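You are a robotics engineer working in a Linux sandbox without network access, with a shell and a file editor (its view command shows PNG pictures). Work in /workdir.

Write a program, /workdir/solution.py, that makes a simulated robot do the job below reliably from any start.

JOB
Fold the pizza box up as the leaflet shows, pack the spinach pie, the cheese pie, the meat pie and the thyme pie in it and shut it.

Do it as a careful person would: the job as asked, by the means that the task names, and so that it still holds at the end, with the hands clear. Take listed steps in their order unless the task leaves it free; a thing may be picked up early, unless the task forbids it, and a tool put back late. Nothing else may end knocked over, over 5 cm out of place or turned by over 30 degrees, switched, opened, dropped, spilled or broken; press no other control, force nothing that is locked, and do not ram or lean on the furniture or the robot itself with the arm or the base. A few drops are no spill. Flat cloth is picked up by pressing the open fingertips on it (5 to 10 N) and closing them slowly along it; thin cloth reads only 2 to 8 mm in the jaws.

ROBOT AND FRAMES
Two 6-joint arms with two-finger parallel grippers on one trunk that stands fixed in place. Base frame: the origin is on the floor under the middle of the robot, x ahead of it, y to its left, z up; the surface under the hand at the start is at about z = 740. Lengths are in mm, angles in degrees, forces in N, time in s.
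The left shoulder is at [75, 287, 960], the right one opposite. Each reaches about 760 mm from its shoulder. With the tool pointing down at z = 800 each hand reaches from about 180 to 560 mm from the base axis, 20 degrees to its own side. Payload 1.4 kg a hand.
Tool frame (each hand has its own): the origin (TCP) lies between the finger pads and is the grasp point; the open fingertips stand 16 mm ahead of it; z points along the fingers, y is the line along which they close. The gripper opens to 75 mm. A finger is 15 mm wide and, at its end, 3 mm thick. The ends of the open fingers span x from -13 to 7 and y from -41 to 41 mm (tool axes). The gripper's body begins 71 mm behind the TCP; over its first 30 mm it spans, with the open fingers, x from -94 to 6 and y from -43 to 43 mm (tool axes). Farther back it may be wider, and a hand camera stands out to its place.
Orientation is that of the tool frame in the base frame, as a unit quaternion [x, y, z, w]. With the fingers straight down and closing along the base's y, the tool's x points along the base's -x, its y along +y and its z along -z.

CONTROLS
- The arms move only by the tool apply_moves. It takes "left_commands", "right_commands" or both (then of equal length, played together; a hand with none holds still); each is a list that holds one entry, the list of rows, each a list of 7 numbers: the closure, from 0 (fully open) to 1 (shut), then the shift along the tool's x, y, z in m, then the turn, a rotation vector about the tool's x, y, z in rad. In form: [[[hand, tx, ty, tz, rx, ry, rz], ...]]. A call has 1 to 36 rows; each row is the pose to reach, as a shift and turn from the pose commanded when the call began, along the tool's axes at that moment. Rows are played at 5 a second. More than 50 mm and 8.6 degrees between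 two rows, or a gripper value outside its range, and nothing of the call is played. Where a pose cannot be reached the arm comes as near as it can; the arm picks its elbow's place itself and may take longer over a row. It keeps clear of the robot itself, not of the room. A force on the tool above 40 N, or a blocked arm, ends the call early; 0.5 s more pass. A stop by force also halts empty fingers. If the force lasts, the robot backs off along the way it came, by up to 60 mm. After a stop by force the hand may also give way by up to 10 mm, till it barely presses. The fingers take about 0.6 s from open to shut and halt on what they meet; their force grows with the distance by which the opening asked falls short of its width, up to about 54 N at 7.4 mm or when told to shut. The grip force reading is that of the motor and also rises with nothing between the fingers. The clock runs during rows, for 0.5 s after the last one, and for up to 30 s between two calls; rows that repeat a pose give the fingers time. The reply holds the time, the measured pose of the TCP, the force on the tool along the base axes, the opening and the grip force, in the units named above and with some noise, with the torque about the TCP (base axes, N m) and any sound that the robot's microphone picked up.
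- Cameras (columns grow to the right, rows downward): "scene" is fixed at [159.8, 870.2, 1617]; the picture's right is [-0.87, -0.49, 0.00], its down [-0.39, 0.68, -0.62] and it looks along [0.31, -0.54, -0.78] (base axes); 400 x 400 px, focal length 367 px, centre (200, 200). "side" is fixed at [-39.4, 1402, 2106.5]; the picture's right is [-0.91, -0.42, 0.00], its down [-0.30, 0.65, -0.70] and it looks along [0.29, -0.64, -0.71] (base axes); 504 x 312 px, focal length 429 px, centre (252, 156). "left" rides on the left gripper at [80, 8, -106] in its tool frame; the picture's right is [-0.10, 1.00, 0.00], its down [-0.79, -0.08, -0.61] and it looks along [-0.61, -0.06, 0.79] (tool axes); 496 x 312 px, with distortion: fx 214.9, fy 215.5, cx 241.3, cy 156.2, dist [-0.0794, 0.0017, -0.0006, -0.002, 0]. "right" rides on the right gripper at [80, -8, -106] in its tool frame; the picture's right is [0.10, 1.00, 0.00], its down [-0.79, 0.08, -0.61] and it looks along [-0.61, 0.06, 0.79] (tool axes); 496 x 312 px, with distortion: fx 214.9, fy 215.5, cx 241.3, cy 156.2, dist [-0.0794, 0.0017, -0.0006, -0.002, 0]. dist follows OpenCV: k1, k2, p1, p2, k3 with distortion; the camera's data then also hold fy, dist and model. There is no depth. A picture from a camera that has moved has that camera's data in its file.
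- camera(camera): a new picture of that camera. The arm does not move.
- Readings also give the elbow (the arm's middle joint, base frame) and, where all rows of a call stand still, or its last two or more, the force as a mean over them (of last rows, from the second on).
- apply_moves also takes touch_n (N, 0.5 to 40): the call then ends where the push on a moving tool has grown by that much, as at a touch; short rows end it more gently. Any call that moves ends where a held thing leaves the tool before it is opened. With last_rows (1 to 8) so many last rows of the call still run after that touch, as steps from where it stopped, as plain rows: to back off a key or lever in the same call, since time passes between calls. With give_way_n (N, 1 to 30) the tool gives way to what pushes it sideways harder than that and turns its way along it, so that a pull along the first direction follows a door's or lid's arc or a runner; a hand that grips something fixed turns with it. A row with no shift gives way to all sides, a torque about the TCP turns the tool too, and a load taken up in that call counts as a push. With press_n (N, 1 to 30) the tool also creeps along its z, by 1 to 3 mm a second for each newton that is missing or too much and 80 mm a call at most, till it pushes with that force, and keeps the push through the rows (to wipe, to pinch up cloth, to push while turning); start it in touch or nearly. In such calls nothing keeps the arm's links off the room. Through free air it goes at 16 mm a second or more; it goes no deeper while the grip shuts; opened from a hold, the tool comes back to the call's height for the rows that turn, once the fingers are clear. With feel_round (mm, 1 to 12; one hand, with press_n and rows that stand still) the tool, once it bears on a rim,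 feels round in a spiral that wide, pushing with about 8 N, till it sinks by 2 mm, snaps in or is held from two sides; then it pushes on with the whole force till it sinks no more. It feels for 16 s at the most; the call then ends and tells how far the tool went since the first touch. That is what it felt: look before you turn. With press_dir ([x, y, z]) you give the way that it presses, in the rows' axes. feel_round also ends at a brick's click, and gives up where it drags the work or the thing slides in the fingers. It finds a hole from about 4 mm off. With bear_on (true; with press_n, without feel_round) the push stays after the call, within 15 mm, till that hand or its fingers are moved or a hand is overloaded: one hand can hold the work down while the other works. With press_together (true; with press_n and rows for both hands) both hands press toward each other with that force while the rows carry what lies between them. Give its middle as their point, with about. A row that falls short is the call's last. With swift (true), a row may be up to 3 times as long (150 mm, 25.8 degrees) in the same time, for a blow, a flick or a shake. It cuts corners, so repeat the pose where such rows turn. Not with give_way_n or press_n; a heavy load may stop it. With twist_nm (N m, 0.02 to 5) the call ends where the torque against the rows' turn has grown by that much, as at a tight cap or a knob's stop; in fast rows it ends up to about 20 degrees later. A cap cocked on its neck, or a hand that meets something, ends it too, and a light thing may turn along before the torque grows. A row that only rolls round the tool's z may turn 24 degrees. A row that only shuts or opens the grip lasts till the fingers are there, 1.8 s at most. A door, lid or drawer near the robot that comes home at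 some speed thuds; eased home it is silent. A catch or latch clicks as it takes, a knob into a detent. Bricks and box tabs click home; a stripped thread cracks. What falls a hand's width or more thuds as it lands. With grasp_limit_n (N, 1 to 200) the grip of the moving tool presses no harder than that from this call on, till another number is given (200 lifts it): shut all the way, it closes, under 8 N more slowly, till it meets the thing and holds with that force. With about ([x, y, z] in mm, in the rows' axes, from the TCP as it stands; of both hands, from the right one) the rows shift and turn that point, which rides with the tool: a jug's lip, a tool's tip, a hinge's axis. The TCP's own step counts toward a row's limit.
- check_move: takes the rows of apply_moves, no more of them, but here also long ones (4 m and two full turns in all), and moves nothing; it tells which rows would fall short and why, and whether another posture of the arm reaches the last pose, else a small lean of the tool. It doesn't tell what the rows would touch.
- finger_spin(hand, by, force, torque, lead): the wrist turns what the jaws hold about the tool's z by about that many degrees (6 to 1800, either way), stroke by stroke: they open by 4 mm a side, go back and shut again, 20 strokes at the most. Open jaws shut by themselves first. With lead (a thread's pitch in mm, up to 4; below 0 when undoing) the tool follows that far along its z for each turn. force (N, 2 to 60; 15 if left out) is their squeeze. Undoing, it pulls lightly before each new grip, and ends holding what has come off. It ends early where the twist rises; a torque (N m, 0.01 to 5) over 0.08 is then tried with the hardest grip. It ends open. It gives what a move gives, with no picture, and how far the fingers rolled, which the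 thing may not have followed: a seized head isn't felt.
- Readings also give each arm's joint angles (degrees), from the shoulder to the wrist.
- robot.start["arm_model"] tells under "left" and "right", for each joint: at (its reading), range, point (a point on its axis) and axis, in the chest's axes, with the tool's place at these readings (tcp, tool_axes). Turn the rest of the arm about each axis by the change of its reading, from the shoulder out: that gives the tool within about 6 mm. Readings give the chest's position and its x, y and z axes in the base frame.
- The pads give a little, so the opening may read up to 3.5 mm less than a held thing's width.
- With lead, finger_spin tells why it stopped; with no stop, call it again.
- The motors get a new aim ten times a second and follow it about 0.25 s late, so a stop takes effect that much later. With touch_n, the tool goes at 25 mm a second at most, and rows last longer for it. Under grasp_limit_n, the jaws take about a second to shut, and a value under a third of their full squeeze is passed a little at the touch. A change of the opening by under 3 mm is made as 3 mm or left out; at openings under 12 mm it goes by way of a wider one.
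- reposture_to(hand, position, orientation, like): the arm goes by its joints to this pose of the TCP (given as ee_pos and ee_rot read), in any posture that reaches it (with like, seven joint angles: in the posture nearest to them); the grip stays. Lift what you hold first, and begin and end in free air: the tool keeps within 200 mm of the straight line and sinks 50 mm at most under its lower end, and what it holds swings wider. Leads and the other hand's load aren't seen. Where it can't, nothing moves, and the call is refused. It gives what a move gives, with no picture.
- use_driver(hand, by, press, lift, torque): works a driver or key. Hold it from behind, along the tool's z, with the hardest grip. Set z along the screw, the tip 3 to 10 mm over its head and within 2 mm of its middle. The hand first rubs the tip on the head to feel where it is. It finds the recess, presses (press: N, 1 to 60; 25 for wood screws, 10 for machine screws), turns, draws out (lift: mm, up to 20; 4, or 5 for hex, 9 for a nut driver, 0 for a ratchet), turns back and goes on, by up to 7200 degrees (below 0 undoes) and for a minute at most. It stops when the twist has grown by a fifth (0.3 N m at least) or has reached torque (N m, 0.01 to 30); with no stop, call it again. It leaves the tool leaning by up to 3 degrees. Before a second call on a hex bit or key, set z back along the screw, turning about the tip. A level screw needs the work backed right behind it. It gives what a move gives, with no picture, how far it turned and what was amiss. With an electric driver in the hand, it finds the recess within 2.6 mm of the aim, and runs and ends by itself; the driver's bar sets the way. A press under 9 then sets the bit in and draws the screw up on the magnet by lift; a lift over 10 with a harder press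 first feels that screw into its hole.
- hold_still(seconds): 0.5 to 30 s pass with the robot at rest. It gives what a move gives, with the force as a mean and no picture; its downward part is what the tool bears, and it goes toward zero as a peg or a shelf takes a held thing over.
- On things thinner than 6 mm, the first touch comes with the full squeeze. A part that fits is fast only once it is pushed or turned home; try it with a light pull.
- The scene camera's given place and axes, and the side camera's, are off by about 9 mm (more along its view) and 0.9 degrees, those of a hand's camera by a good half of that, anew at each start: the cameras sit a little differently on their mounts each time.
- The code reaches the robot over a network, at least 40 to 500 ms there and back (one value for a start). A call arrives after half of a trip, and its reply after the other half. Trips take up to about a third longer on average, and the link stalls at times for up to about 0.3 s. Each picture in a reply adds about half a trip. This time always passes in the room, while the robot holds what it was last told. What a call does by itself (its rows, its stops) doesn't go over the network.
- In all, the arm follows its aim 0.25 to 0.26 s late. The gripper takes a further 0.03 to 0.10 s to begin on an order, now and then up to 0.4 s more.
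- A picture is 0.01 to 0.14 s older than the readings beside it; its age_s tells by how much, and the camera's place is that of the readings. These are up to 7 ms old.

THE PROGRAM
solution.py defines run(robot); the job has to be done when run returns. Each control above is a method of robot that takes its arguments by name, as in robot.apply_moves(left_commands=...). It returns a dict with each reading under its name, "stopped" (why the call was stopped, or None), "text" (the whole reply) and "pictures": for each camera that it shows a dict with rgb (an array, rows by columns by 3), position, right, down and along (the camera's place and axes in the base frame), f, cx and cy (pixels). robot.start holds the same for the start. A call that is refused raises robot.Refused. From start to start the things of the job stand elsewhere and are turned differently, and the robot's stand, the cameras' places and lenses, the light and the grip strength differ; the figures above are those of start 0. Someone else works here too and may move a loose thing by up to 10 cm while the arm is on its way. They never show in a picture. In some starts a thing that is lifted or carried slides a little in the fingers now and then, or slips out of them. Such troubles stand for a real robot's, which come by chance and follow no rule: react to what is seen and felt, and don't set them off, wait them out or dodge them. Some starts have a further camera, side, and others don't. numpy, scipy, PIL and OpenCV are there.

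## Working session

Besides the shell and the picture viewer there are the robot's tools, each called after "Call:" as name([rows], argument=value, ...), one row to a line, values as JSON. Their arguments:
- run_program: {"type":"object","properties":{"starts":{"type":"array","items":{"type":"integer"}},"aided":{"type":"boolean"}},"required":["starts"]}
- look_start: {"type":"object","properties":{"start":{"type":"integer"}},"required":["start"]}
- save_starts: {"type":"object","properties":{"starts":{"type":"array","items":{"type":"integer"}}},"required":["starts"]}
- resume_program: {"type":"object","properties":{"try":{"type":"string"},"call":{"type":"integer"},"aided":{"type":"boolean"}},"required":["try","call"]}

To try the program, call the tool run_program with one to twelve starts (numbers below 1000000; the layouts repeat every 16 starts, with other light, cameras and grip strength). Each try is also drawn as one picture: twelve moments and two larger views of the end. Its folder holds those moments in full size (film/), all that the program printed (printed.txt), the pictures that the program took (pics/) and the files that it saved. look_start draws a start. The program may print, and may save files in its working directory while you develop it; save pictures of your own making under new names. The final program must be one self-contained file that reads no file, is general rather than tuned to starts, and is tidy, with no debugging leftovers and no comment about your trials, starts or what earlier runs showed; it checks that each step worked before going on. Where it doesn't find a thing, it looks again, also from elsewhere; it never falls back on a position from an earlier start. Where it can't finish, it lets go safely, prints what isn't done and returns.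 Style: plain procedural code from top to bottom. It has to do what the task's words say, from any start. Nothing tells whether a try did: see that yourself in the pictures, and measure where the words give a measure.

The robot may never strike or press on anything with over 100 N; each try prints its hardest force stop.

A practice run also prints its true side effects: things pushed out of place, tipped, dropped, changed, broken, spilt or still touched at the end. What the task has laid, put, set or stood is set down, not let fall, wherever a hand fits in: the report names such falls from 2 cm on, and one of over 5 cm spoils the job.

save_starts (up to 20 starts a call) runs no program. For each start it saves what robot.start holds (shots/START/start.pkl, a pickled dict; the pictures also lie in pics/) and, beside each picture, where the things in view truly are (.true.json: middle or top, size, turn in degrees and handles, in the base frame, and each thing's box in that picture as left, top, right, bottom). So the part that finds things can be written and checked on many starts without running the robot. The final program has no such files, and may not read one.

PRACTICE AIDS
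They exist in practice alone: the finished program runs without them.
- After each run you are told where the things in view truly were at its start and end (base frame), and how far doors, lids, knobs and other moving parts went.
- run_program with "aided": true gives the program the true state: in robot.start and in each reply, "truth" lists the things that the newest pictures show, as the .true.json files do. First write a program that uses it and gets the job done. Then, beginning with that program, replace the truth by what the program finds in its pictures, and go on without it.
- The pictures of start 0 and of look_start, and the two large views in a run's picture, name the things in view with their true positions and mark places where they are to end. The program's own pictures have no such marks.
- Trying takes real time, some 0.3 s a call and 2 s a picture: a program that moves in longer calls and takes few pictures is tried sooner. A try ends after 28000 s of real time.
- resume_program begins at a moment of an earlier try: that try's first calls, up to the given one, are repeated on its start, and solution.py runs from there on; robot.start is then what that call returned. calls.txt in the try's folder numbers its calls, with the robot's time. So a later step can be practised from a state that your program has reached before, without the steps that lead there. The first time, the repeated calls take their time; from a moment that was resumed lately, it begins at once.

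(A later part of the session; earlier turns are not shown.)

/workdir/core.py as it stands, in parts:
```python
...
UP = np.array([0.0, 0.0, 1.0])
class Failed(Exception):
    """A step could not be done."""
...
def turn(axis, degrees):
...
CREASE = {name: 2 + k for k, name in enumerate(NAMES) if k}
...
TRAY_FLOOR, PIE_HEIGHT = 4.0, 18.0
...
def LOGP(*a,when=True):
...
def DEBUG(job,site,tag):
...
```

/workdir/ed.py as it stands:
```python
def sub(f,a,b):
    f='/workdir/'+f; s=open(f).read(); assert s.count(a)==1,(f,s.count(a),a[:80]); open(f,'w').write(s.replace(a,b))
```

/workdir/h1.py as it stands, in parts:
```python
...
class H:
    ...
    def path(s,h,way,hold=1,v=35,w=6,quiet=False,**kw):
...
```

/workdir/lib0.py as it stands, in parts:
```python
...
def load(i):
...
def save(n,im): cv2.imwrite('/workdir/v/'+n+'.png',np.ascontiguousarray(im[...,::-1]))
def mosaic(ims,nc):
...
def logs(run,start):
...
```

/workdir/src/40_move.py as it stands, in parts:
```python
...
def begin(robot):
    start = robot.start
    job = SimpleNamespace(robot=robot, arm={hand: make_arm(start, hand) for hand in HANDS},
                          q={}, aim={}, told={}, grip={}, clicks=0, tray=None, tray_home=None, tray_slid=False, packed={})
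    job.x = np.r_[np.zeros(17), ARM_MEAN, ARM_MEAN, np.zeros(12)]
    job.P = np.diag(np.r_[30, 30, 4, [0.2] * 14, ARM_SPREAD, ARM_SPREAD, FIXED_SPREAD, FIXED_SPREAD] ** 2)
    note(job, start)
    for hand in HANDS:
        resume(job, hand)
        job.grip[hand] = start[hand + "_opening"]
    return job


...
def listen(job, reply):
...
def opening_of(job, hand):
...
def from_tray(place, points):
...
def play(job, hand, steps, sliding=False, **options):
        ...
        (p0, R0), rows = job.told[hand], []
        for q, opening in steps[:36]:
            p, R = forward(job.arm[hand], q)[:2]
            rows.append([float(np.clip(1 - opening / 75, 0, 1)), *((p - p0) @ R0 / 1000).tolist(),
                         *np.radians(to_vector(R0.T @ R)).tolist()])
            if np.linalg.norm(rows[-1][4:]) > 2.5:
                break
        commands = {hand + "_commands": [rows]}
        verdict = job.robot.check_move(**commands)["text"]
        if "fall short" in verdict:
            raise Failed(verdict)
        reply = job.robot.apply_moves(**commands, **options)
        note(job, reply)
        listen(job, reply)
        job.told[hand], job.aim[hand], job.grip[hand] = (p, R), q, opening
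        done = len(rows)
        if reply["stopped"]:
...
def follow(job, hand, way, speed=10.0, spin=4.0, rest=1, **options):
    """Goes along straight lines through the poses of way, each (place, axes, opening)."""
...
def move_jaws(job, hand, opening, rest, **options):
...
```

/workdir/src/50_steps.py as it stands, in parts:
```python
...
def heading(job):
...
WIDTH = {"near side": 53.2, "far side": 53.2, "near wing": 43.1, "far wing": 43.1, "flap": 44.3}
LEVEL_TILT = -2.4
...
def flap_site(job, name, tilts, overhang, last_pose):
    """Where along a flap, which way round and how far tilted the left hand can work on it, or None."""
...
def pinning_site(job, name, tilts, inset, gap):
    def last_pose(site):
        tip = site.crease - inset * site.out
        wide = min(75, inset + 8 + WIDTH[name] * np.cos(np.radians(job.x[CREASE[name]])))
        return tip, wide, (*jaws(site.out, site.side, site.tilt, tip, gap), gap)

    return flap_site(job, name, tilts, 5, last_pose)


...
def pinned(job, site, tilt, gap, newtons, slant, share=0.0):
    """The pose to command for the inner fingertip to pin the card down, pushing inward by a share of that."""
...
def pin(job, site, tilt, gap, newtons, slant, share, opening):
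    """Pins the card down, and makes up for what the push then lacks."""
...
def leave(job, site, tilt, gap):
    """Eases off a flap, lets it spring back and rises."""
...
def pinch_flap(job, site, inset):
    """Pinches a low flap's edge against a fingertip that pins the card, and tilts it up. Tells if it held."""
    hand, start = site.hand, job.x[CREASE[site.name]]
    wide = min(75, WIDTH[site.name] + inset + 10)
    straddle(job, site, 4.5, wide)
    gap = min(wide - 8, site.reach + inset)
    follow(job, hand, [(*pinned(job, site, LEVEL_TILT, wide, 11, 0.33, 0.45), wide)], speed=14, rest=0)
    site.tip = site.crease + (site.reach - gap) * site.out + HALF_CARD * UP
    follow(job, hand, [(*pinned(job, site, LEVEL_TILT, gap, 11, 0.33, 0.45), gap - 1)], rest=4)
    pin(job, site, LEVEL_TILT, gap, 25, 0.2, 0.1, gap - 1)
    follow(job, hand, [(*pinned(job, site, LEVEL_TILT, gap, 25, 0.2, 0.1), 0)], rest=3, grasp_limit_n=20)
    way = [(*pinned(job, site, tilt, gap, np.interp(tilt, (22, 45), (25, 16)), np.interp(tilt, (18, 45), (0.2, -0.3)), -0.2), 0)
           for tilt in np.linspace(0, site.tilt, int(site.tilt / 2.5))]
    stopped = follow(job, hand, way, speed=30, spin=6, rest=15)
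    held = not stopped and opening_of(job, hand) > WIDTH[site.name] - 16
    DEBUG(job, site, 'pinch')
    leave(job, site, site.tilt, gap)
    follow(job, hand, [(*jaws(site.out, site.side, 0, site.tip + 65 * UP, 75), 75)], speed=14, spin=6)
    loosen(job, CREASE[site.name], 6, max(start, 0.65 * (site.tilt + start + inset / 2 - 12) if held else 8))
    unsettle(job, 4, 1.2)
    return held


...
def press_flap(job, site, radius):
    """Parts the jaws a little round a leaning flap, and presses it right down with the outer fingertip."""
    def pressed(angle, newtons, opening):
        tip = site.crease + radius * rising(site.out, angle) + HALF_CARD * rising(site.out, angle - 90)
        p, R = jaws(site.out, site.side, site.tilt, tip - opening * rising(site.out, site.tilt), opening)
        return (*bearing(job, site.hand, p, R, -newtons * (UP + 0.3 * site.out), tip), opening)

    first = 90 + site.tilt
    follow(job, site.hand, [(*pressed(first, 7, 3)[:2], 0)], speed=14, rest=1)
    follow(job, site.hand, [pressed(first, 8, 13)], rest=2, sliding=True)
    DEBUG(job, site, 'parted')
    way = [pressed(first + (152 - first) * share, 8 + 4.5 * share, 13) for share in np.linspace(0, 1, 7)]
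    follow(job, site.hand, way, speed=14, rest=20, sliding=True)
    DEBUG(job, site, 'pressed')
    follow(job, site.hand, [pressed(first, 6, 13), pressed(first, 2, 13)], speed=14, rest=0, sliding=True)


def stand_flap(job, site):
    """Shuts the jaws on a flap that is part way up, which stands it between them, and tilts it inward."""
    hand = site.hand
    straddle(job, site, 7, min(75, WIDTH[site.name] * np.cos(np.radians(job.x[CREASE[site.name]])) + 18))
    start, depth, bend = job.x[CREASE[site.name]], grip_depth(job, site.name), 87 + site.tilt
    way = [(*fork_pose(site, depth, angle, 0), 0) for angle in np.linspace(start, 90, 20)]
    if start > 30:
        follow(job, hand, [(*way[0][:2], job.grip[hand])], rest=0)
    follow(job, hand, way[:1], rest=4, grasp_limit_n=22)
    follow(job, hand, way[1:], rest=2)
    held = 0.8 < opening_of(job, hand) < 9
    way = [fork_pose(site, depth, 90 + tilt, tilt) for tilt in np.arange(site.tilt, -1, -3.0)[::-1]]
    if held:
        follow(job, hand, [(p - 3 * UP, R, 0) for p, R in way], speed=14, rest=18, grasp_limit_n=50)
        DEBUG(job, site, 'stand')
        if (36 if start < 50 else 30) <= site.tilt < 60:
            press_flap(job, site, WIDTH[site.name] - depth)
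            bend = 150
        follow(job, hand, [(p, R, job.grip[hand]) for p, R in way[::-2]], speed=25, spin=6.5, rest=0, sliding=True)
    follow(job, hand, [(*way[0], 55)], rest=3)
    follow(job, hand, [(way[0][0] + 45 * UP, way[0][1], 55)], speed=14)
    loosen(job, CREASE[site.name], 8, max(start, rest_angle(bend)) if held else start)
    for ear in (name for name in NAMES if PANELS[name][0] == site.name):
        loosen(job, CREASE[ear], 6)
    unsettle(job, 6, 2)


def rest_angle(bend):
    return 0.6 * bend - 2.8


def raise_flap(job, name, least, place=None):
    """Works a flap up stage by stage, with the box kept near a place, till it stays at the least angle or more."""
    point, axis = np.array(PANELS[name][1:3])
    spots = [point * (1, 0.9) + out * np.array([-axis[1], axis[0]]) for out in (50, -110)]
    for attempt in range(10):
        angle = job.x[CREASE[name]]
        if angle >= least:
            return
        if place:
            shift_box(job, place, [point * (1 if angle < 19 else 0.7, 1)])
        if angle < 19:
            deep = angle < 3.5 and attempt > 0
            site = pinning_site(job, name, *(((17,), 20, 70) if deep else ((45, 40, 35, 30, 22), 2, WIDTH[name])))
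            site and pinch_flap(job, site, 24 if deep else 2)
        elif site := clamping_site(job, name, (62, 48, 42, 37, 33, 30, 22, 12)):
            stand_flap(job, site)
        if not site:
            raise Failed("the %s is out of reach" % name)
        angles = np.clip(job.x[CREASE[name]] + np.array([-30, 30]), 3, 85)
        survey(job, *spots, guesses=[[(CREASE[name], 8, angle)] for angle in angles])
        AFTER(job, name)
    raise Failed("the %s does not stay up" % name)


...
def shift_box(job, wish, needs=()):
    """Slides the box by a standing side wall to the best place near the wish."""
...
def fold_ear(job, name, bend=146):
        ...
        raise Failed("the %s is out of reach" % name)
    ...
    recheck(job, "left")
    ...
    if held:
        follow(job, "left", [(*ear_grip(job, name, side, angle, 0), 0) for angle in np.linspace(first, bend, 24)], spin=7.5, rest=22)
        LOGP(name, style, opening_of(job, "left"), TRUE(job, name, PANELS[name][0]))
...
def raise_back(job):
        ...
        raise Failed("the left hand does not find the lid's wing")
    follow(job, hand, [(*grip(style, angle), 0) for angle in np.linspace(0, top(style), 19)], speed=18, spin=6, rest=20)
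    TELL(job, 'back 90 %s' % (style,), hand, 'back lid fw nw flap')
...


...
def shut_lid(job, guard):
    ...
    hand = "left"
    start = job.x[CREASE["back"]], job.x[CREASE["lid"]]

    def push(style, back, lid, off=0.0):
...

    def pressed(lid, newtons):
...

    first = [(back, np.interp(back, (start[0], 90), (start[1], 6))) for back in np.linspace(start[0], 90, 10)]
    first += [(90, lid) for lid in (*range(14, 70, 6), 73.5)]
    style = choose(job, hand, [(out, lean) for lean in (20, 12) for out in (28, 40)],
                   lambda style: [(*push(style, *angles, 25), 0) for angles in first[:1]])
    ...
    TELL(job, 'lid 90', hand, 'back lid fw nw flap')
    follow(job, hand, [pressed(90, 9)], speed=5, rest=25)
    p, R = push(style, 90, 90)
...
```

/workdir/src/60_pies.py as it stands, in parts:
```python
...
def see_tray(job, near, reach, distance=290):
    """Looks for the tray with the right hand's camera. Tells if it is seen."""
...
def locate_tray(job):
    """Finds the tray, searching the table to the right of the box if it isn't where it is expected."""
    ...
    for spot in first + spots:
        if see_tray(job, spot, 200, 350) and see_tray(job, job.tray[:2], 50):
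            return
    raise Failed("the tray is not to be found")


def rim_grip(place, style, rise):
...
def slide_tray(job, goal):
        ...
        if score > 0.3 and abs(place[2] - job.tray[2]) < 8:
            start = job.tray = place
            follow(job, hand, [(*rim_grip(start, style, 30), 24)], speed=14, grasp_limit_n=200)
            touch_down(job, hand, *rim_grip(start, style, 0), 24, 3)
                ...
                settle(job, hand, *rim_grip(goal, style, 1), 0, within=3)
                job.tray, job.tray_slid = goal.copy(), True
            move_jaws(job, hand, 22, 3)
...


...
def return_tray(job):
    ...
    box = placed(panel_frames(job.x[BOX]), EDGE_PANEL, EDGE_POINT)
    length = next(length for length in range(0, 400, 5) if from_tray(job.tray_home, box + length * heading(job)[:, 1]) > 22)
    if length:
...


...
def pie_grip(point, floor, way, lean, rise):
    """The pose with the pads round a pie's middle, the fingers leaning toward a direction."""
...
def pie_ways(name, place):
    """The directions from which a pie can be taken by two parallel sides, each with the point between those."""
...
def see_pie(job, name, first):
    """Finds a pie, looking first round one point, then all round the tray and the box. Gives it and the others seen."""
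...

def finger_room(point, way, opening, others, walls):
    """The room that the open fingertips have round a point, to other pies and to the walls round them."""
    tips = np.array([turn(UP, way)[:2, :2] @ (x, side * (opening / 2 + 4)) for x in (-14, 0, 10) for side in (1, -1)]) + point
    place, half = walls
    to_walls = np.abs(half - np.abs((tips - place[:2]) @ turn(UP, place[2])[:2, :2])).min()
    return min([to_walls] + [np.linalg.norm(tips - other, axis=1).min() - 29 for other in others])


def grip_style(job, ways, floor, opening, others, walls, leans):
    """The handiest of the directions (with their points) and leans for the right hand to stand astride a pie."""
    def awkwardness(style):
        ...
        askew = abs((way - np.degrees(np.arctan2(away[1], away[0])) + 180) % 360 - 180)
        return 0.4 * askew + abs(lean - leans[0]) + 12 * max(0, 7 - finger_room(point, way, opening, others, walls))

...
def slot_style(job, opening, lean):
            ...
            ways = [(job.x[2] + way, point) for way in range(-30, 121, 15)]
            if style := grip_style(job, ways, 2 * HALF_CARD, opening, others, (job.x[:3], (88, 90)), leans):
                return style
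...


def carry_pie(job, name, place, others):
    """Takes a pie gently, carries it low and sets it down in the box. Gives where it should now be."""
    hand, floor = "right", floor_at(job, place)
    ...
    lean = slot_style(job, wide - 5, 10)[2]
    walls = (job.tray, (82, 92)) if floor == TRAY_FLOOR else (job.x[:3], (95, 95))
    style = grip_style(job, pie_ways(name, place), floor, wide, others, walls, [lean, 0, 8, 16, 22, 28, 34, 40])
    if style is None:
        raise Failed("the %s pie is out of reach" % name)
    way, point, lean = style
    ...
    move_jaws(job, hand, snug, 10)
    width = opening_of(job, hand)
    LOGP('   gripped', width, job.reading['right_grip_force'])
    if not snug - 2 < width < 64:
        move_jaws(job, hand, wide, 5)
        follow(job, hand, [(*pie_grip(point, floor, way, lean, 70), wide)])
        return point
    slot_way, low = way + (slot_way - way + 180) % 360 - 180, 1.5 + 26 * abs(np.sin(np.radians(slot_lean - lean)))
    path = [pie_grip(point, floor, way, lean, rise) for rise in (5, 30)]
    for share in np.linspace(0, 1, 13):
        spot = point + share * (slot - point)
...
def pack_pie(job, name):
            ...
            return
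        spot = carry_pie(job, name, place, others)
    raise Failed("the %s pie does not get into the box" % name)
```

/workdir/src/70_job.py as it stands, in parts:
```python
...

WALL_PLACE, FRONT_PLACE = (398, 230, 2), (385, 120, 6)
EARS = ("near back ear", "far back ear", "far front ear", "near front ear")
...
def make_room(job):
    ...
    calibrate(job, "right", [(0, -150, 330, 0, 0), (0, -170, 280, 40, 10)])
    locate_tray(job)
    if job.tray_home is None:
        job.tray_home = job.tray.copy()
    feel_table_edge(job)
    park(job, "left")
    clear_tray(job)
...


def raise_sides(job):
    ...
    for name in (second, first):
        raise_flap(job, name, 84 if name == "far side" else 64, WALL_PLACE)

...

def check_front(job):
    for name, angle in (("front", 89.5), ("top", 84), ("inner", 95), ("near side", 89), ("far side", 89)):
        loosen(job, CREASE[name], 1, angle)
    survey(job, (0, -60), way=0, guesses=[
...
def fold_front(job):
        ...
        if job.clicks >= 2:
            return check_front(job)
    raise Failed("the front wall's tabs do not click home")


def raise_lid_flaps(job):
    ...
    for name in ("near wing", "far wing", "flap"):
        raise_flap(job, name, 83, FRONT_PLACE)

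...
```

```bash
cd /workdir; cat > /tmp/v.py <<'E'
import sys; sys.path.insert(0,'/workdir')
import lib0,numpy as np,pickle
L=[l for l in lib0.logs(55,18) if 1020<l['n']<1130 and l['cam']=='right']
print([l['n'] for l in L])
for l in L:
    print(l['n'],[(t['centre'],t['tilt']) for t in l['truth'] if t['name']=='cheese pie'],np.round(l['read']['right_ee_pos']))
lib0.save('a',lib0.mosaic([l['pic']['rgb'] for l in L[:6]],3))
M=pickle.load(open('/workdir/runs/055_start18/moves.pkl','rb'))
for m in M:
    if 1028<m['n']<1116: r=m['read']; print(m['n'],r['right_ee_pos'],r['right_opening'],r['right_grip_force'],np.round(r['right_wrist_force']),m['stop'])
E
python3 /tmp/v.py | cut -c1-170
```

```text
[1049, 1052, 1087, 1090, 1093]
1049 [([400.0, -79.0, 749.0], 0)] [379. -95. 889.]
1052 [([400.0, -79.0, 749.0], 0)] [397. -83. 831.]
1087 [([400.0, -79.0, 749.0], 0)] [316. 108. 884.]
1090 [([400.0, -79.0, 749.0], 0)] [ 457. -200.  892.]
1093 [([400.0, -79.0, 749.0], 0)] [398. -88. 829.]
1030 [432.4, -154.4, 762.4] 69.0 0.0 [ 0. -0.  0.] None
1032 [432.3, -154.5, 758.8] 69.0 0.1 [-1.  0.  1.] None
1034 [432.3, -154.5, 758.5] 69.0 0.0 [-0.  0.  5.] None
1036 [428.9, -157.0, 759.1] 69.0 0.1 [-0.  0.  0.] None
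1038 [428.9, -156.1, 759.5] 69.0 0.1 [-0.  0.  0.] None
1040 [430.0, -155.0, 760.9] 69.0 0.1 [ 1.  1. -1.] None
1042 [430.1, -154.3, 761.1] 46.5 2.1 [-0. -1.  1.] None
1044 [401.7, -81.1, 794.5] 42.6 4.9 [-2. -2. -0.] stopped in row 15 (right hand): the held thing left the tool; the commanded pose is now the measured one
1046 [398.7, -82.0, 804.8] 42.6 5.0 [ 2. -1. -1.] None
1048 [378.9, -94.7, 889.4] 74.6 0.0 [ 1.  0. -1.] None
1051 [396.7, -82.6, 831.1] 74.6 0.0 [0. 0. 0.] None
1054 [397.6, -82.5, 788.2] 68.6 0.0 [-0. -0.  0.] None
1056 [396.8, -82.8, 783.5] 68.6 0.0 [-1.  0.  0.] None
1058 [398.0, -81.1, 769.4] 68.6 0.1 [ 0.  0. -0.] None
1060 [398.2, -82.9, 767.4] 68.6 0.0 [ 1.  1. -0.] None
1062 [399.1, -83.9, 764.2] 68.6 0.0 [-1. -1.  4.] None
1064 [399.0, -83.4, 764.7] 68.6 0.1 [1. 0. 0.] None
1066 [398.6, -83.5, 763.9] 68.6 0.2 [-0. -1.  4.] None
1068 [398.7, -83.4, 763.3] 68.6 0.7 [-2. -2.  6.] None
1070 [401.3, -84.8, 763.5] 54.1 2.3 [-2. -2.  6.] None
1072 [339.1, 148.0, 830.2] 43.6 0.1 [-0. -2. -1.] None
1074 [338.7, 148.4, 828.7] 43.6 0.0 [1. 3. 0.] None
1076 [337.9, 150.3, 777.1] 43.6 0.0 [1. 0. 1.] None
1078 [338.9, 149.0, 763.6] 43.6 0.0 [2. 3. 1.] None
1080 [337.5, 149.5, 763.4] 43.6 0.1 [1. 1. 0.] None
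1082 [337.3, 149.2, 763.5] 62.7 0.0 [1. 0. 0.] None
1084 [336.2, 146.7, 825.7] 62.7 0.0 [ 0. -1. -0.] None
1086 [315.8, 108.2, 884.2] 74.6 0.1 [2. 3. 1.] None
1089 [456.8, -200.2, 891.5] 74.6 0.1 [ 1. -0.  0.] None
1092 [398.5, -88.1, 828.7] 74.6 0.0 [2. 1. 0.] None
1095 [397.1, -81.4, 787.2] 68.6 0.0 [1. 0. 0.] None
1097 [396.1, -83.5, 782.8] 68.6 0.0 [-0. -0.  0.] None
1099 [397.4, -81.9, 783.5] 68.6 0.0 [1. 0. 0.] None
1101 [398.8, -81.3, 768.7] 68.6 0.1 [ 0. -0. -0.] None
1103 [396.8, -82.1, 766.1] 68.6 0.0 [-0.  0.  0.] None
1105 [397.5, -83.5, 759.1] 68.6 0.1 [-1.  0.  2.] None
1107 [397.6, -83.6, 758.8] 68.6 0.0 [0. 0. 6.] None
1109 [398.2, -84.2, 759.3] 68.6 0.1 [1. 0. 1.] None
1111 [397.2, -82.8, 759.3] 68.6 0.5 [0. 1. 1.] None
1113 [397.2, -83.3, 759.3] 51.8 2.6 [ 0. -1.  0.] None
1115 [338.0, 147.5, 830.7] 41.2 0.0 [-1. -2.  0.] None
```

View /workdir/v/a.png

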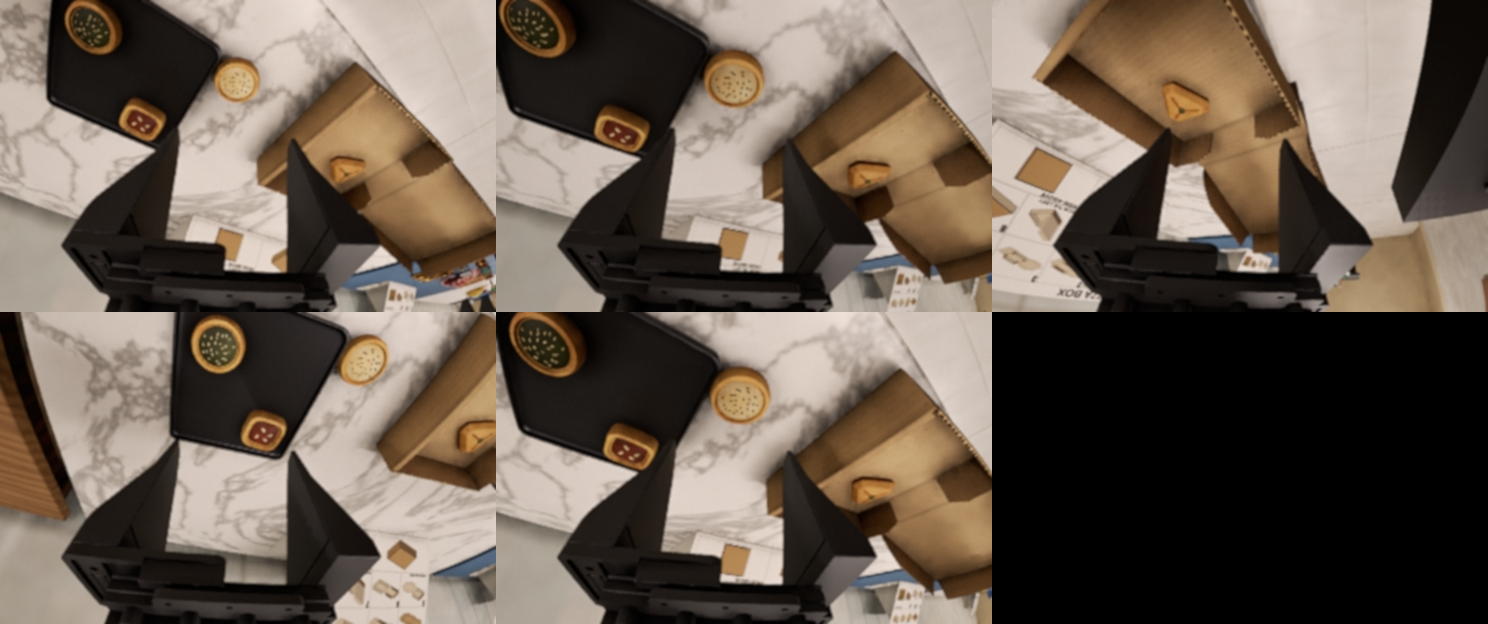

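```bash
cd /workdir; cat > t_jump.py <<'E'
import sys,pickle,glob,numpy as np
for d in sorted(glob.glob('runs/%s_start*'%sys.argv[1])):
    L=pickle.load(open(d+'/log.pkl','rb')); last={}; out=[]
    for e in L:
        for t in e['truth'] or []:
            n=t['name']
            if n=='pizza box' or n.endswith('pie') or 'box' not in n:
                c=np.array(t['centre'][:2])
                if n in last and np.linalg.norm(c-last[n][0])>18:
                    exp=n=='pizza box' and np.linalg.norm(e['x'][:2]-c)<22 or n.endswith('pie') and np.linalg.norm(e['x'][:2]-c)<90
                    if not exp: out.append('%s %d-%d %s t=%.0f'%(n.split()[0],last[n][1],e['n'],(c-last[n][0]).astype(int),e['read']['time']))
                last[n]=(c,e['n'])
    print(d[5:],'; '.join(out)[:330])
E
python3 t_jump.py '05[35]'; grep -l "has moved" runs/05*/log.txt runs/05*/printed.txt
```

```text
053_start0 spinach 109-136 [   1 -105] t=172; cheese 109-136 [   0 -104] t=172; meat 109-136 [   1 -105] t=172; thyme 109-136 [   0 -105] t=172; small 109-136 [   1 -105] t=172; small 1245-1268 [-6 92] t=1783
053_start13 
053_start14 
053_start3 spinach 115-142 [-74 -11] t=122; cheese 115-142 [-76  -9] t=122; meat 115-142 [-74  -9] t=122; thyme 115-142 [-75 -12] t=122; small 115-142 [-75 -10] t=122; small 1636-1667 [69  1] t=1670
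053_start6 spinach 125-160 [   8 -215] t=150; cheese 125-160 [  10 -215] t=150; meat 125-160 [   9 -217] t=150; thyme 125-160 [   9 -214] t=150; small 125-160 [   9 -215] t=150; pizza 386-391 [34  3] t=402
053_start9 
055_start17 spinach 137-164 [  12 -118] t=158; cheese 137-164 [  11 -119] t=158; meat 137-164 [  11 -119] t=158; thyme 137-164 [  12 -120] t=158; small 137-164 [  12 -119] t=158; pizza 693-712 [-52 -14] t=815; small 1498-1527 [  1 118] t=1755
055_start18 cheese 1016-1049 [-33  73] t=1105; meat 1093-1130 [-1 21] t=1199
055_start20 
055_start21 
055_start23 
055_start24 spinach 103-130 [  23 -123] t=143; cheese 103-130 [  23 -121] t=143; meat 103-130 [  24 -122] t=143; thyme 103-130 [  23 -122] t=143; small 103-130 [  23 -122] t=143
055_start26 spinach 99-124 [-46 -53] t=151; cheese 99-124 [-45 -53] t=151; meat 99-124 [-46 -54] t=151; thyme 99-124 [-44 -53] t=151; small 99-124 [-45 -54] t=151
055_start27 spinach 119-150 [  0 -55] t=167; cheese 119-150 [  1 -57] t=167; meat 119-150 [  1 -58] t=167; thyme 119-150 [  1 -55] t=167; small 119-150 [  1 -56] t=167; small 1225-1254 [ 7 52] t=1609
055_start28 
055_start31 spinach 145-170 [  13 -145] t=149; cheese 145-170 [  13 -143] t=149; meat 145-170 [  13 -143] t=149; thyme 145-170 [  12 -144] t=149; small 145-170 [  13 -144] t=149
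runs/051_start9/printed.txt
runs/052_start3/printed.txt
```

```bash
cd /workdir; sed -n '/#676 ridge/,/wing/p' runs/055_start17/log.txt | cut -c1-200 | head -12; cat > /tmp/v.py <<'E'
import sys; sys.path.insert(0,'/workdir')
import lib0,numpy as np,pickle
for run,s,a,b in((55,17,670,735),(53,6,370,400)):
    for l in lib0.logs(run,s):
        if a<l['n']<b: print(l['n'],l['cam'],l['read']['time'],[(t['centre'],t['yaw']) for t in l['truth'] if t['name']=='pizza box'],np.round(l['x'][:3]),np.round(l['read']['left_ee_pos']),np.round(l['read']['right_ee_pos']))
E
python3 /tmp/v.py | cut -c1-170;  grep -B3 -A3 "has moved" runs/051_start9/printed.txt runs/052_start3/printed.txt | cut -c1-200
```

```text
#676 ridge tip [-27.  -95.4  47.9] lag [41 37 79] F [-1  3 28] op 36.2 T: front=90 top=86 inner=93
#684 roll the front wall over est [389.6 121.1   5.4] fs=90 ns=89 ffe=86 nfe=85 fbe=83 nbe=85 front=90 top=84 inner=95 sh 1.00
      T: top=86 inner=92 front=89 nfe=89 fs=89 ns=89 fbe=84 nbe=84 | [385, 133, 742] 6 tilt 0
== kept 686 4 t=784
  #711 nw pinch 0,-1 tilt 43/45 op 0.0 true -1   fit ('scene',) 0.98/0 0.98/-255 0.98/-306 0.98/-198 0.98/-188 0.98/-247 0.98/-198 0.98/-187 0.98/-241 0.98/-198 0.98/-187 0.98/-241 0.98/-198 0.98/-188
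 -> est 1 true -1 at [337.4 110.6  -1.8] sh 0.98
shift ('far side', 40, 1) [401. 120.   6.] [401.8 117.7   5.1]
  #767 nw pinch 0,1 tilt 19/17 op 41.8 true 24 -> est 12 true 10 at [401.1 115.    4.8] sh 0.99
  #801 nw pinch 0,1 tilt 44/45 op 40.3 true 59 -> est 30 true 30 at [402.4 114.5   4.1] sh 0.99
shift ('near side', 40, 1) [385. 120.   6.] [388.4 120.4   5.5]
  #854 nw stand 0,-1 tilt 47/48 op 1.9 true 137  #859 nw parted 0,-1 tilt 46/48 op 13.3 true 146  #862 nw pressed 0,-1 tilt 46/48 op 13.0 true 157 -> est 93 true 91 at [391.5 121.7   5.4] sh 0.99
  #900 fw pinch 0,1 tilt 43/45 op 41.3 true 48 -> est 17 true 23 at [390.7 120.4   5.4] sh 0.98
675 scene 770.7 [([385.0, 134.0, 743.0], 6.0)] [390. 122.   5.] [338. 420. 964.] [386.  28. 805.]
676 right 770.7 [([385.0, 134.0, 743.0], 6.0)] [390. 122.   5.] [338. 420. 964.] [386.  28. 805.]
683 left 783.6 [([385.0, 133.0, 742.0], 6.0)] [390. 122.   5.] [400.  70. 877.] [ 355. -376.  961.]
684 scene 783.6 [([385.0, 133.0, 742.0], 6.0)] [390. 122.   5.] [400.  70. 877.] [ 355. -376.  961.]
685 scene 783.6 [([385.0, 133.0, 742.0], 6.0)] [390. 121.   5.] [400.  70. 877.] [ 355. -376.  961.]
686 left 783.6 [([385.0, 133.0, 742.0], 6.0)] [390. 121.   5.] [400.  70. 877.] [ 355. -376.  961.]
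689 left 788.8 [([385.0, 133.0, 742.0], 6.0)] [390. 121.   5.] [368. 382. 869.] [ 355. -376.  961.]
690 scene 788.8 [([385.0, 133.0, 742.0], 6.0)] [390. 121.   5.] [368. 382. 869.] [ 355. -376.  961.]
693 left 793.5 [([385.0, 133.0, 742.0], 6.0)] [389. 122.   5.] [244. 387. 805.] [ 355. -376.  961.]
712 scene 815.0 [([333.0, 119.0, 756.0], 0.0)] [388. 124.   6.] [256. 373. 742.] [ 354. -377.  961.]
721 left 823.6 [([333.0, 120.0, 742.0], -2.0)] [388. 124.   6.] [222. 354. 872.] [ 354. -377.  961.]
724 left 826.5 [([333.0, 120.0, 742.0], -2.0)] [388. 124.   6.] [374. 370. 877.] [ 354. -377.  961.]
725 scene 826.5 [([333.0, 120.0, 742.0], -2.0)] [388. 124.   6.] [374. 370. 877.] [ 354. -377.  961.]
726 side 826.5 [([333.0, 120.0, 742.0], -2.0)] [388. 124.   6.] [374. 370. 877.] [ 354. -377.  961.]
727 scene 826.5 [([333.0, 120.0, 742.0], -2.0)] [337. 111.  -2.] [374. 370. 877.] [ 354. -377.  961.]
730 left 837.4 [([333.0, 120.0, 742.0], -2.0)] [337. 111.  -2.] [433. 151. 841.] [ 354. -376.  961.]
371 left 375.8 [([399.0, 237.0, 741.0], 2.0)] [402. 233.   2.] [282. 260. 834.] [ 356. -387.  970.]
386 scene 398.2 [([410.0, 236.0, 746.0], 2.0)] [403. 232.   2.] [337. 261. 788.] [ 356. -387.  970.]
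391 scene 401.8 [([444.0, 239.0, 741.0], 3.0)] [403. 232.   2.] [355. 265. 769.] [ 356. -387.  970.]
394 scene 408.3 [([444.0, 239.0, 741.0], 3.0)] [403. 232.   2.] [359. 265. 767.] [ 356. -387.  970.]
runs/051_start9/printed.txt-#426 backed off est [385.  123.4   6.6] fs=87 ns=90 ffe=85 nfe=85 fbe=84 nbe=86 sh 0.99
runs/051_start9/printed.txt-      T: top=61 inner=40 front=89 nfe=89 ffe=91 ns=87 fs=86 nbe=84 fbe=85 | [377, 130, 741] 7 tilt 0
runs/051_start9/printed.txt-   fit ('right',) 0.17/-431 0.59/114 0.60/123
runs/051_start9/printed.txt:FAILED roll the front wall over the box has moved ['fold_front', 'roll_front', 'recheck']
runs/051_start9/printed.txt-== kept 440 failed
runs/051_start9/printed.txt-#454 backed off est [399.7  87.2   5.3] fs=87 ns=90 ffe=85 nfe=85 fbe=84 nbe=86 sh 0.97
runs/051_start9/printed.txt-      T: flap=0 fw=0 nbe=84 fbe=85 top=-0 ns=77 | [391, 94, 742] 5 tilt 0
--
runs/052_start3/printed.txt-   fit ('scene',) 0.03/0 0.03/253 0.03/760
runs/052_start3/printed.txt- -> est 38 true nan at [377.4 116.4   8.1] sh 0.03
runs/052_start3/printed.txt-   fit ('left',) 0.09/0 0.10/8679
runs/052_start3/printed.txt:FAILED raise the lid's wings and flap the box has moved ['raise_lid_flaps', 'raise_flap', 'stand_flap', 'straddle', 'recheck']
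runs/052_start3/printed.txt-== kept 889 failed
runs/052_start3/printed.txt-#900 backed off est [ 829.4 -111.3   -6. ] fs=90 ns=92 ffe=86 nfe=85 fbe=83 nbe=85 front=91 top=81 inner=98 fw=91 nw=90 flap=34 sh 0.09
runs/052_start3/printed.txt-      T:  | [429, 280, 2] -9 tilt 0
```

```bash
cd /workdir; grep -H "table edge" runs/05[35]*/log.txt runs/053*/printed.txt 2>/dev/null | sed 's/runs.//; s/.log.txt//; s/.printed.txt//' | cut -c1-40 | tr '\n' ';'; echo; grep -h -o "[a-z]* pinch [-0-9,]* tilt [0-9/]* op [0-9.]* true [-0-9]*" runs/055*/log.txt runs/053*/printed.txt | awk '{ok=($7>20)?"ok":"FAIL"; split($5,a,"/"); print $1,a[2],ok}' | sort | uniq -c; cat > /tmp/v.py <<'E'
import sys; sys.path.insert(0,'/workdir')
import lib0,numpy as np,pickle
L=[l for l in lib0.logs(55,17) if l['n'] in(693,712,721)]
lib0.save('a',np.hstack([np.pad(l['pic']['rgb'],((0,400-l['pic']['rgb'].shape[0]),(0,0),(0,0))) for l in L]))
M=pickle.load(open('/workdir/runs/055_start17/moves.pkl','rb'))
for m in M:
    if 693<m['n']<718: r=m['read']; print(m['n'],r['left_ee_pos'],r['left_opening'],r['left_grip_force'],np.round(r['left_wrist_force']),m['stop'])
E
python3 /tmp/v.py | cut -c1-170
```

```text
055_start17:table edge 267.6097509040292;055_start18:table edge 266.9639774543792;055_start20:table edge 250;055_start21:table edge 182.9282614784714;055_start23:table edge 253.4276801658151;055_start24:table edge 217.3336860763407;055_start26:table edge 257.4270056538246;055_start27:table edge 257.6252754912095;055_start28:table edge 250;055_start31:table edge 270.8390281476028;053_start0:table edge 276.3175720542373;053_start13:table edge 258.0901522403566;053_start14:table edge 250;053_start3:table edge 329.280571281173;053_start6:table edge 224.55061061358202;053_start9:table edge 249.8959024109049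;
      1 flap 45 FAIL
     15 flap 45 ok
      5 fs 45 FAIL
     22 fs 45 ok
      1 fw 45 FAIL
     19 fw 45 ok
      5 ns 35 ok
      8 ns 40 ok
      1 ns 45 FAIL
     12 ns 45 ok
      1 nw 17 ok
      3 nw 45 FAIL
     15 nw 45 ok
695 [241.8, 387.4, 767.7] 55.0 0.1 [-1. -0.  1.] None
697 [240.0, 388.3, 765.2] 55.0 0.0 [-1. -1. -0.] None
699 [241.5, 389.3, 765.9] 55.0 0.1 [ 0. -1. -0.] None
701 [243.9, 390.7, 758.0] 54.9 0.1 [-2. -2.  8.] None
703 [245.3, 388.6, 758.4] 54.7 0.0 [-2.  0.  7.] None
705 [250.0, 388.7, 758.5] 43.5 0.0 [-1.  1.  4.] None
707 [248.9, 387.6, 755.7] 43.8 0.1 [-1.  2.  7.] None
709 [225.1, 361.3, 742.5] 23.2 0.1 [-0.  0. -0.] None
711 [256.0, 373.4, 741.6] 0.0 9.3 [-1. -0.  4.] None
714 [244.5, 381.1, 770.8] 74.9 0.0 [-2. -1.  1.] None
716 [244.7, 386.6, 783.7] 75.0 0.0 [ 0.  0. -1.] None
```

View /workdir/v/a.png

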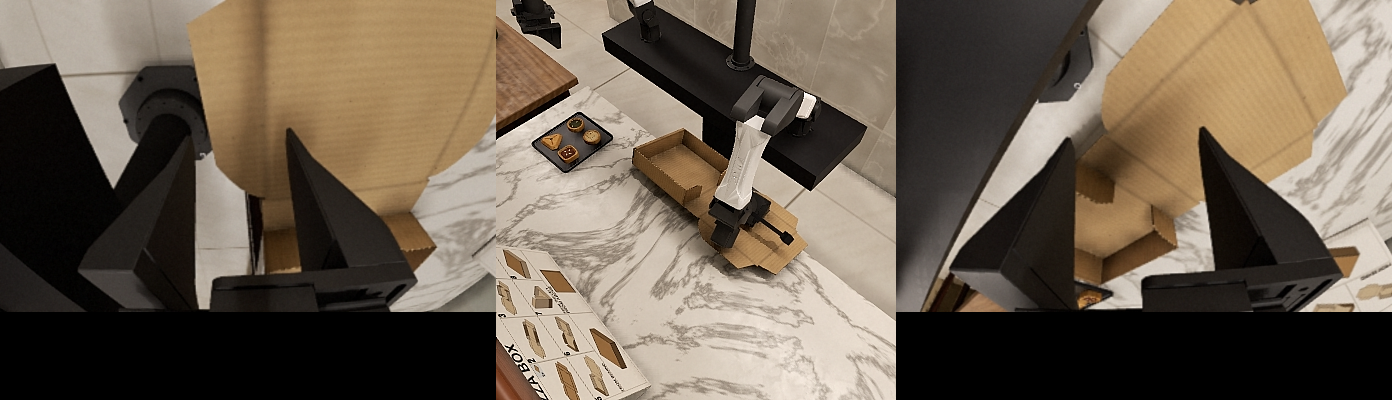

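```bash
cd /workdir; grep -h "held" runs/055*/log.txt | grep -v "left the" | awk '{print $2,$3,$5}' | tr '\n' ';' | cut -c1-700; echo; cat > /tmp/e.py <<'E'
from ed import sub
S='src/50_steps.py'
sub(S,'''    return flap_site(job, name, tilts, 5, last_pose)''','''    return flap_site(job, name, tilts, -8, last_pose)''')
sub(S,'''            shift_box(job, place, [point * (1 if angle < 19 else 0.7, 1)])''','''            shift_box(job, place, [point * (1.25 if angle < 19 else 0.85, 1)])''')
sub(S,'''    pin(job, site, LEVEL_TILT, gap, 25, 0.2, 0.1, gap - 1)
    follow(job, hand, [(*pinned(job, site, LEVEL_TILT, gap, 25, 0.2, 0.1), 0)], rest=3, grasp_limit_n=20)
    way = [(*pinned(job, site, tilt, gap, np.interp(tilt, (22, 45), (25, 16)), np.interp(tilt, (18, 45), (0.2, -0.3)), -0.2), 0)
           for tilt in np.linspace(0, site.tilt, int(site.tilt / 2.5))]
    stopped = follow(job, hand, way, speed=30, spin=6, rest=15)
    held = not stopped and opening_of(job, hand) > WIDTH[site.name] - 16
    DEBUG(job, site, 'pinch')
    leave(job, site, site.tilt, gap)
''','''    pin(job, site, LEVEL_TILT, gap, 25, 0.2, 0.1, gap - 1)
    follow(job, hand, [(*pinned(job, site, LEVEL_TILT, gap, 25, 0.2, 0.1), 0)], rest=3, grasp_limit_n=20)
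    held, last = opening_of(job, hand) > WIDTH[site.name] - 12, 0
    if held:
        way = [(*pinned(job, site, tilt, gap, np.interp(tilt, (22, 45), (25, 16)), np.interp(tilt, (18, 45), (0.2, -0.3)), -0.2), 0)
               for tilt in np.linspace(0, site.tilt, int(site.tilt / 2.5))]
        stopped = follow(job, hand, way, speed=30, spin=6, rest=25)
        held, last = not stopped and opening_of(job, hand) > WIDTH[site.name] - 16, site.tilt
    DEBUG(job, site, 'pinch')
    leave(job, site, last, gap)
''')
sub(S,'''    follow(job, site.hand, way, speed=14, rest=20, sliding=True)''','''    follow(job, site.hand, way, speed=14, rest=55, sliding=True)''')
sub(S,'''        follow(job, hand, [(p - 3 * UP, R, 0) for p, R in way], speed=14, rest=18, grasp_limit_n=50)
        DEBUG(job, site, 'stand')
        if (36 if start < 50 else 30) <= site.tilt < 60:
''','''        further = (36 if start < 50 else 30) <= site.tilt < 60
        follow(job, hand, [(p - 3 * UP, R, 0) for p, R in way], speed=14, rest=18 if further else 85, grasp_limit_n=50)
        DEBUG(job, site, 'stand')
        if further:
''')
sub(S,'''def rest_angle(bend):
    return 0.6 * bend - 2.8''','''def rest_angle(bend):
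    """The angle that a crease springs back to after it has been held bent for some seconds."""
    return 0.63 * bend - 5''')
sub(S,'''        if angle >= least:
            return
''','''        if angle >= least:
            return
        least -= 2 * (angle > least - 10)
''')
sub(S,'''spin=7.5, rest=22)''','''spin=7.5, rest=40)''')
sub(S,'''speed=18, spin=6, rest=20)''','''speed=18, spin=6, rest=45)''')
sub(S,'''    follow(job, hand, [pressed(90, 9)], speed=5, rest=25)''','''    follow(job, hand, [pressed(90, 9)], speed=5, rest=65)''')
sub(S,'''    first = [(back, np.interp(back, (start[0], 90), (start[1], 6))) for back in np.linspace(start[0], 90, 10)]
    first += [(90, lid) for lid in (*range(14, 70, 6), 73.5)]
''','''    first = list(np.linspace(start, (90, max(6, start[1])), 10))
    first += [(90, lid) for lid in (*range(14, 70, 6), 73.5) if lid > start[1]]
''')
sub(S,'''    start = job.x[CREASE["back"]], job.x[CREASE["lid"]]
''','''    start = job.x[CREASE["back"]], min(job.x[CREASE["lid"]], 60)
''')
M='src/40_move.py'
sub(M,'''verdict = job.robot.check_move(**commands)["text"]''','''verdict = listen(job, job.robot.check_move(**commands))["text"]''')
sub(M,'tray_slid=False','tray_touched=False')
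J='src/70_job.py'
sub(J,'''WALL_PLACE, FRONT_PLACE = (398, 230, 2), (385, 120, 6)''','''WALL_PLACE, FAR_WALL_PLACE, FRONT_PLACE = (398, 230, 2), (380, 230, 2), (385, 120, 6)''')
sub(J,'''        raise_flap(job, name, 84 if name == "far side" else 64, WALL_PLACE)''','''        raise_flap(job, name, *((89, FAR_WALL_PLACE) if name == "far side" else (68, WALL_PLACE)))''')
sub(J,'''    if job.tray_home is None:
        job.tray_home = job.tray.copy()
''','')
sub(J,'''            return check_front(job)
    raise Failed("the front wall's tabs do not click home")
''','''            break
    check_front(job)
''')
sub(J,'raise_flap(job, name, 83, FRONT_PLACE)','raise_flap(job, name, 85, FRONT_PLACE)')
P='src/60_pies.py'
sub(P,'''        if see_tray(job, spot, 200, 350) and see_tray(job, job.tray[:2], 50):
            return
''','''        if see_tray(job, spot, 200, 350) and see_tray(job, job.tray[:2], 50):
            if not job.tray_touched:
                job.tray_home = job.tray.copy()
            return
''')
sub(P,'''                job.tray, job.tray_slid = goal.copy(), True''','''                job.tray = goal.copy()''')
sub(P,'''            start = job.tray = place
''','''            start, job.tray, job.tray_touched = place, place, True
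''')
sub(P,'''    locate_tray(job)
    if job.tray_home is None or not job.tray_slid:
        return
''','''    if not job.tray_touched:
        return
    locate_tray(job)
    if np.linalg.norm(job.tray[:2] - job.tray_home[:2]) < 16 and abs((job.tray[2] - job.tray_home[2] + 90) % 180 - 90) < 10:
        return
''')
sub(P,'''    length = next(length for length in range(0, 400, 5) if from_tray(job.tray_home, box + length * heading(job)[:, 1]) > 22)''',
'''    length = next((length for length in range(0, 400, 5) if from_tray(job.tray_home, box + length * heading(job)[:, 1]) > 22), 0)''')
sub(P,'''def finger_room(point, way, opening, others, walls):
    """The room that the open fingertips have round a point, to other pies and to the walls round them."""
    tips = np.array([turn(UP, way)[:2, :2] @ (x, side * (opening / 2 + 4)) for x in (-14, 0, 10) for side in (1, -1)]) + point
    place, half = walls
    to_walls = np.abs(half - np.abs((tips - place[:2]) @ turn(UP, place[2])[:2, :2])).min()
    return min([to_walls] + [np.linalg.norm(tips - other, axis=1).min() - 29 for other in others])


def grip_style(job, ways, floor, opening, others, walls, leans):''','''def beyond_rim(place, half, points):
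    """How far points lie outside an oblong; below 0 they are inside it."""
    out = np.abs((points - place[:2]) @ turn(UP, place[2])[:2, :2]) - half
    return np.linalg.norm(np.maximum(out, 0), axis=-1) + np.minimum(out.max(-1), 0)


def finger_room(job, way, point, lean, opening, others):
    """The room that the open fingers have round a point, to other pies, to the tray's rim and to the box's walls."""
    def fingers(*lengthwise):
        return np.array([turn(UP, way)[:2, :2] @ (x, side * (opening / 2 + 4)) for x in lengthwise for side in (1, -1)]) + point

    rooms = [np.linalg.norm(fingers(-14, 0, 10) - other, axis=1).min() - 29 for other in others]
    for place, half, height in ((job.tray, (85, 95), 14), (job.x[:3], (95, 98), 55)):
        ends = fingers(-8 - height * np.tan(np.radians(lean)), 0, 4 + height * np.tan(np.radians(42 - lean)))
        rooms.append((np.sign(beyond_rim(place, half, point)) * beyond_rim(place, half, ends)).min() - 3)
    return min(rooms)


def grip_style(job, ways, floor, opening, others, leans):''')
sub(P,'finger_room(point, way, opening, others, walls))','finger_room(job, *style, opening, others))')
sub(P,'''others, (job.x[:3], (88, 90)), leans):''','''others, leans):''')
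sub(P,'''def carry_pie(job, name, place, others):
    """Takes a pie gently, carries it low and sets it down in the box. Gives where it should now be."""''','''def carry_pie(job, name, place, others, missed):
    """Takes a pie gently, not from a direction that has missed it, and sets it down in the box. Gives where it should now be."""''')
sub(P,'''    walls = (job.tray, (82, 92)) if floor == TRAY_FLOOR else (job.x[:3], (95, 95))
    style = grip_style(job, pie_ways(name, place), floor, wide, others, walls, [lean, 0, 8, 16, 22, 28, 34, 40])
    if style is None:
''','''    ways, leans = pie_ways(name, place), [lean, 0, 8, 16, 22, 28, 34, 40]
    untried = [option for option in ways if all(abs((option[0] - way + 90) % 180 - 90) > 25 for way in missed)]
    style = grip_style(job, untried, floor, wide, others, leans) or grip_style(job, ways, floor, wide, others, leans)
    if style is None:
''')
sub(P,'''    width = opening_of(job, hand)
    LOGP('   gripped', width, job.reading['right_grip_force'])
    if not snug - 2 < width < 64:
        move_jaws(job, hand, wide, 5)
        follow(job, hand, [(*pie_grip(point, floor, way, lean, 70), wide)])
        return point
    slot_way, low = way + (slot_way - way + 180) % 360 - 180, 1.5 + 26 * abs(np.sin(np.radians(slot_lean - lean)))
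    path = [pie_grip(point, floor, way, lean, rise) for rise in (5, 30)]
''','''    LOGP('   gripped', opening_of(job, hand), job.reading['right_grip_force'])
    follow(job, hand, [(*pie_grip(point, floor, way, lean, 14), snug)], speed=5, rest=4)
    width = opening_of(job, hand)
    LOGP('   lifted', width, job.reading['right_grip_force'])
    if width > snug + 14 or (width < snug + 2 and job.reading["right_grip_force"] < 0.8):
        follow(job, hand, [(*pie_grip(point, floor, way, lean, 4), snug)], speed=5)
        move_jaws(job, hand, wide, 5)
        follow(job, hand, [(*pie_grip(point, floor, way, lean, 70), wide)])
        missed.append(way)
        job.tray_touched = True
        return point
    slot_way, low = way + (slot_way - way + 180) % 360 - 180, 1.5 + 26 * abs(np.sin(np.radians(slot_lean - lean)))
    path = [pie_grip(point, floor, way, lean, 30)]
''')
sub(P,'''    locate_tray(job)
    spot = job.tray[:2]
    for _ in range(6):
        place, others = see_pie(job, name, spot)
''','''    locate_tray(job)
    spot, missed = job.tray[:2], []
    for attempt in range(7):
        place, others = see_pie(job, name, spot)
''')
sub(P,'''        spot = carry_pie(job, name, place, others)
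''','''        if attempt:
            locate_tray(job)
        spot = carry_pie(job, name, place, others, missed)
''')
E
python3 /tmp/e.py; ./mk.sh m1.py; ./d.sh; RETRY=1 SEED=7 ./d.sh
```

```text
50.9 3.0 50.9;45.6 2.7 45.6;43.8 4.0 43.8;45.8 3.2 45.8;50.2 4.2 50.2;46.5 4.9 42.6;54.1 0.1 43.6;51.8 0.0 41.2;51.2 0.1 40.9;48.8 0.1 40.9;50.2 0.1 42.6;49.8 0.0 42.2;49.8 0.1 42.6;50.2 0.1 42.6;47.9 0.0 43.2;49.8 0.0 42.6;49.2 0.2 41.9;49.5 0.0 42.2;47.2 0.1 42.6;48.5 0.1 41.2;49.8 0.0 42.2;49.5 0.0 43.2;49.5 0.1 42.9;48.8 4.3 48.8;45.2 2.6 45.2;44.2 3.7 44.2;46.4 1.9 46.4;51.1 2.6 51.1;45.9 2.6 45.9;45.5 2.8 45.5;44.0 3.2 44.0;49.8 3.2 49.8;42.6 5.6 42.6;45.5 2.4 45.5;46.2 1.8 46.2;48.3 4.7 48.6;44.4 3.7 44.4;44.1 3.8 44.4;44.1 3.5 44.1;48.6 4.8 48.6;46.3 2.2 46.3;45.2 3.2 45.2;45.2 2.8 45.2;

0 FAILED pack the pies the spinach pie does not get into the box ['pack_pies', 'pack_pie'] x1
1 FAILED pack the pies the spinach pie does not get into the box ['pack_pies', 'pack_pie'] x1
2 FAILED pack the pies the spinach pie does not get into the box ['pack_pies', 'pack_pie'] x1
3 FAILED pack the pies the spinach pie does not get into the box ['pack_pies', 'pack_pie'] x1
4 FAILED pack the pies the spinach pie does not get into the box ['pack_pies', 'pack_pie'] x1
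5 FAILED pack the pies the spinach pie does not get into the box ['pack_pies', 'pack_pie'] x1
6 FAILED pack the pies the spinach pie does not get into the box ['pack_pies', 'pack_pie'] x1
7 FAILED pack the pies the spinach pie does not get into the box ['pack_pies', 'pack_pie'] x1
8 FAILED pack the pies the spinach pie does not get into the box ['pack_pies', 'pack_pie'] x1
9 FAILED pack the pies the spinach pie does not get into the box ['pack_pies', 'pack_pie'] x1
10 FAILED pack the pies the spinach pie does not get into the box ['pack_pies', 'pack_pie'] x1
11 FAILED pack the pies the spinach pie does not get into the box ['pack_pies', 'pack_pie'] x1
12 FAILED pack the pies the spinach pie does not get into the box ['pack_pies', 'pack_pie'] x1
13 FAILED pack the pies the spinach pie does not get into the box ['pack_pies', 'pack_pie'] x1
14 FAILED pack the pies the spinach pie does not get into the box ['pack_pies', 'pack_pie'] x1
15 FAILED pack the pies the spinach pie does not get into the box ['pack_pies', 'pack_pie'] x1
0 FAILED pack the pies the spinach pie does not get into the box ['pack_pies', 'pack_pie'] x4 FAILED FOR GOOD
1 FAILED pack the pies the spinach pie does not get into the box ['pack_pies', 'pack_pie'] x4 FAILED FOR GOOD
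2 FAILED pack the pies the spinach pie does not get into the box ['pack_pies', 'pack_pie'] x4 FAILED FOR GOOD
3 FAILED pack the pies the spinach pie does not get into the box ['pack_pies', 'pack_pie'] x4 FAILED FOR GOOD
4 FAILED pack the pies the spinach pie does not get into the box ['pack_pies', 'pack_pie'] x4 FAILED FOR GOOD
5 FAILED pack the pies the spinach pie does not get into the box ['pack_pies', 'pack_pie'] x4 FAILED FOR GOOD
6 FAILED pack the pies the spinach pie does not get into the box ['pack_pies', 'pack_pie'] x4 FAILED FOR GOOD
7 FAILED pack the pies the spinach pie does not get into the box ['pack_pies', 'pack_pie'] x4 FAILED FOR GOOD
8 FAILED pack the pies the spinach pie does not get into the box ['pack_pies', 'pack_pie'] x4 FAILED FOR GOOD
9 FAILED pack the pies the spinach pie does not get into the box ['pack_pies', 'pack_pie'] x4 FAILED FOR GOOD
10 FAILED pack the pies the spinach pie does not get into the box ['pack_pies', 'pack_pie'] x4 FAILED FOR GOOD
11 FAILED pack the pies the spinach pie does not get into the box ['pack_pies', 'pack_pie'] x4 FAILED FOR GOOD
12 FAILED pack the pies the spinach pie does not get into the box ['pack_pies', 'pack_pie'] x4 FAILED FOR GOOD
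13 FAILED pack the pies the spinach pie does not get into the box ['pack_pies', 'pack_pie'] x4 FAILED FOR GOOD
14 FAILED pack the pies the spinach pie does not get into the box ['pack_pies', 'pack_pie'] x4 FAILED FOR GOOD
15 FAILED pack the pies the spinach pie does not get into the box ['pack_pies', 'pack_pie'] x4 FAILED FOR GOOD
```

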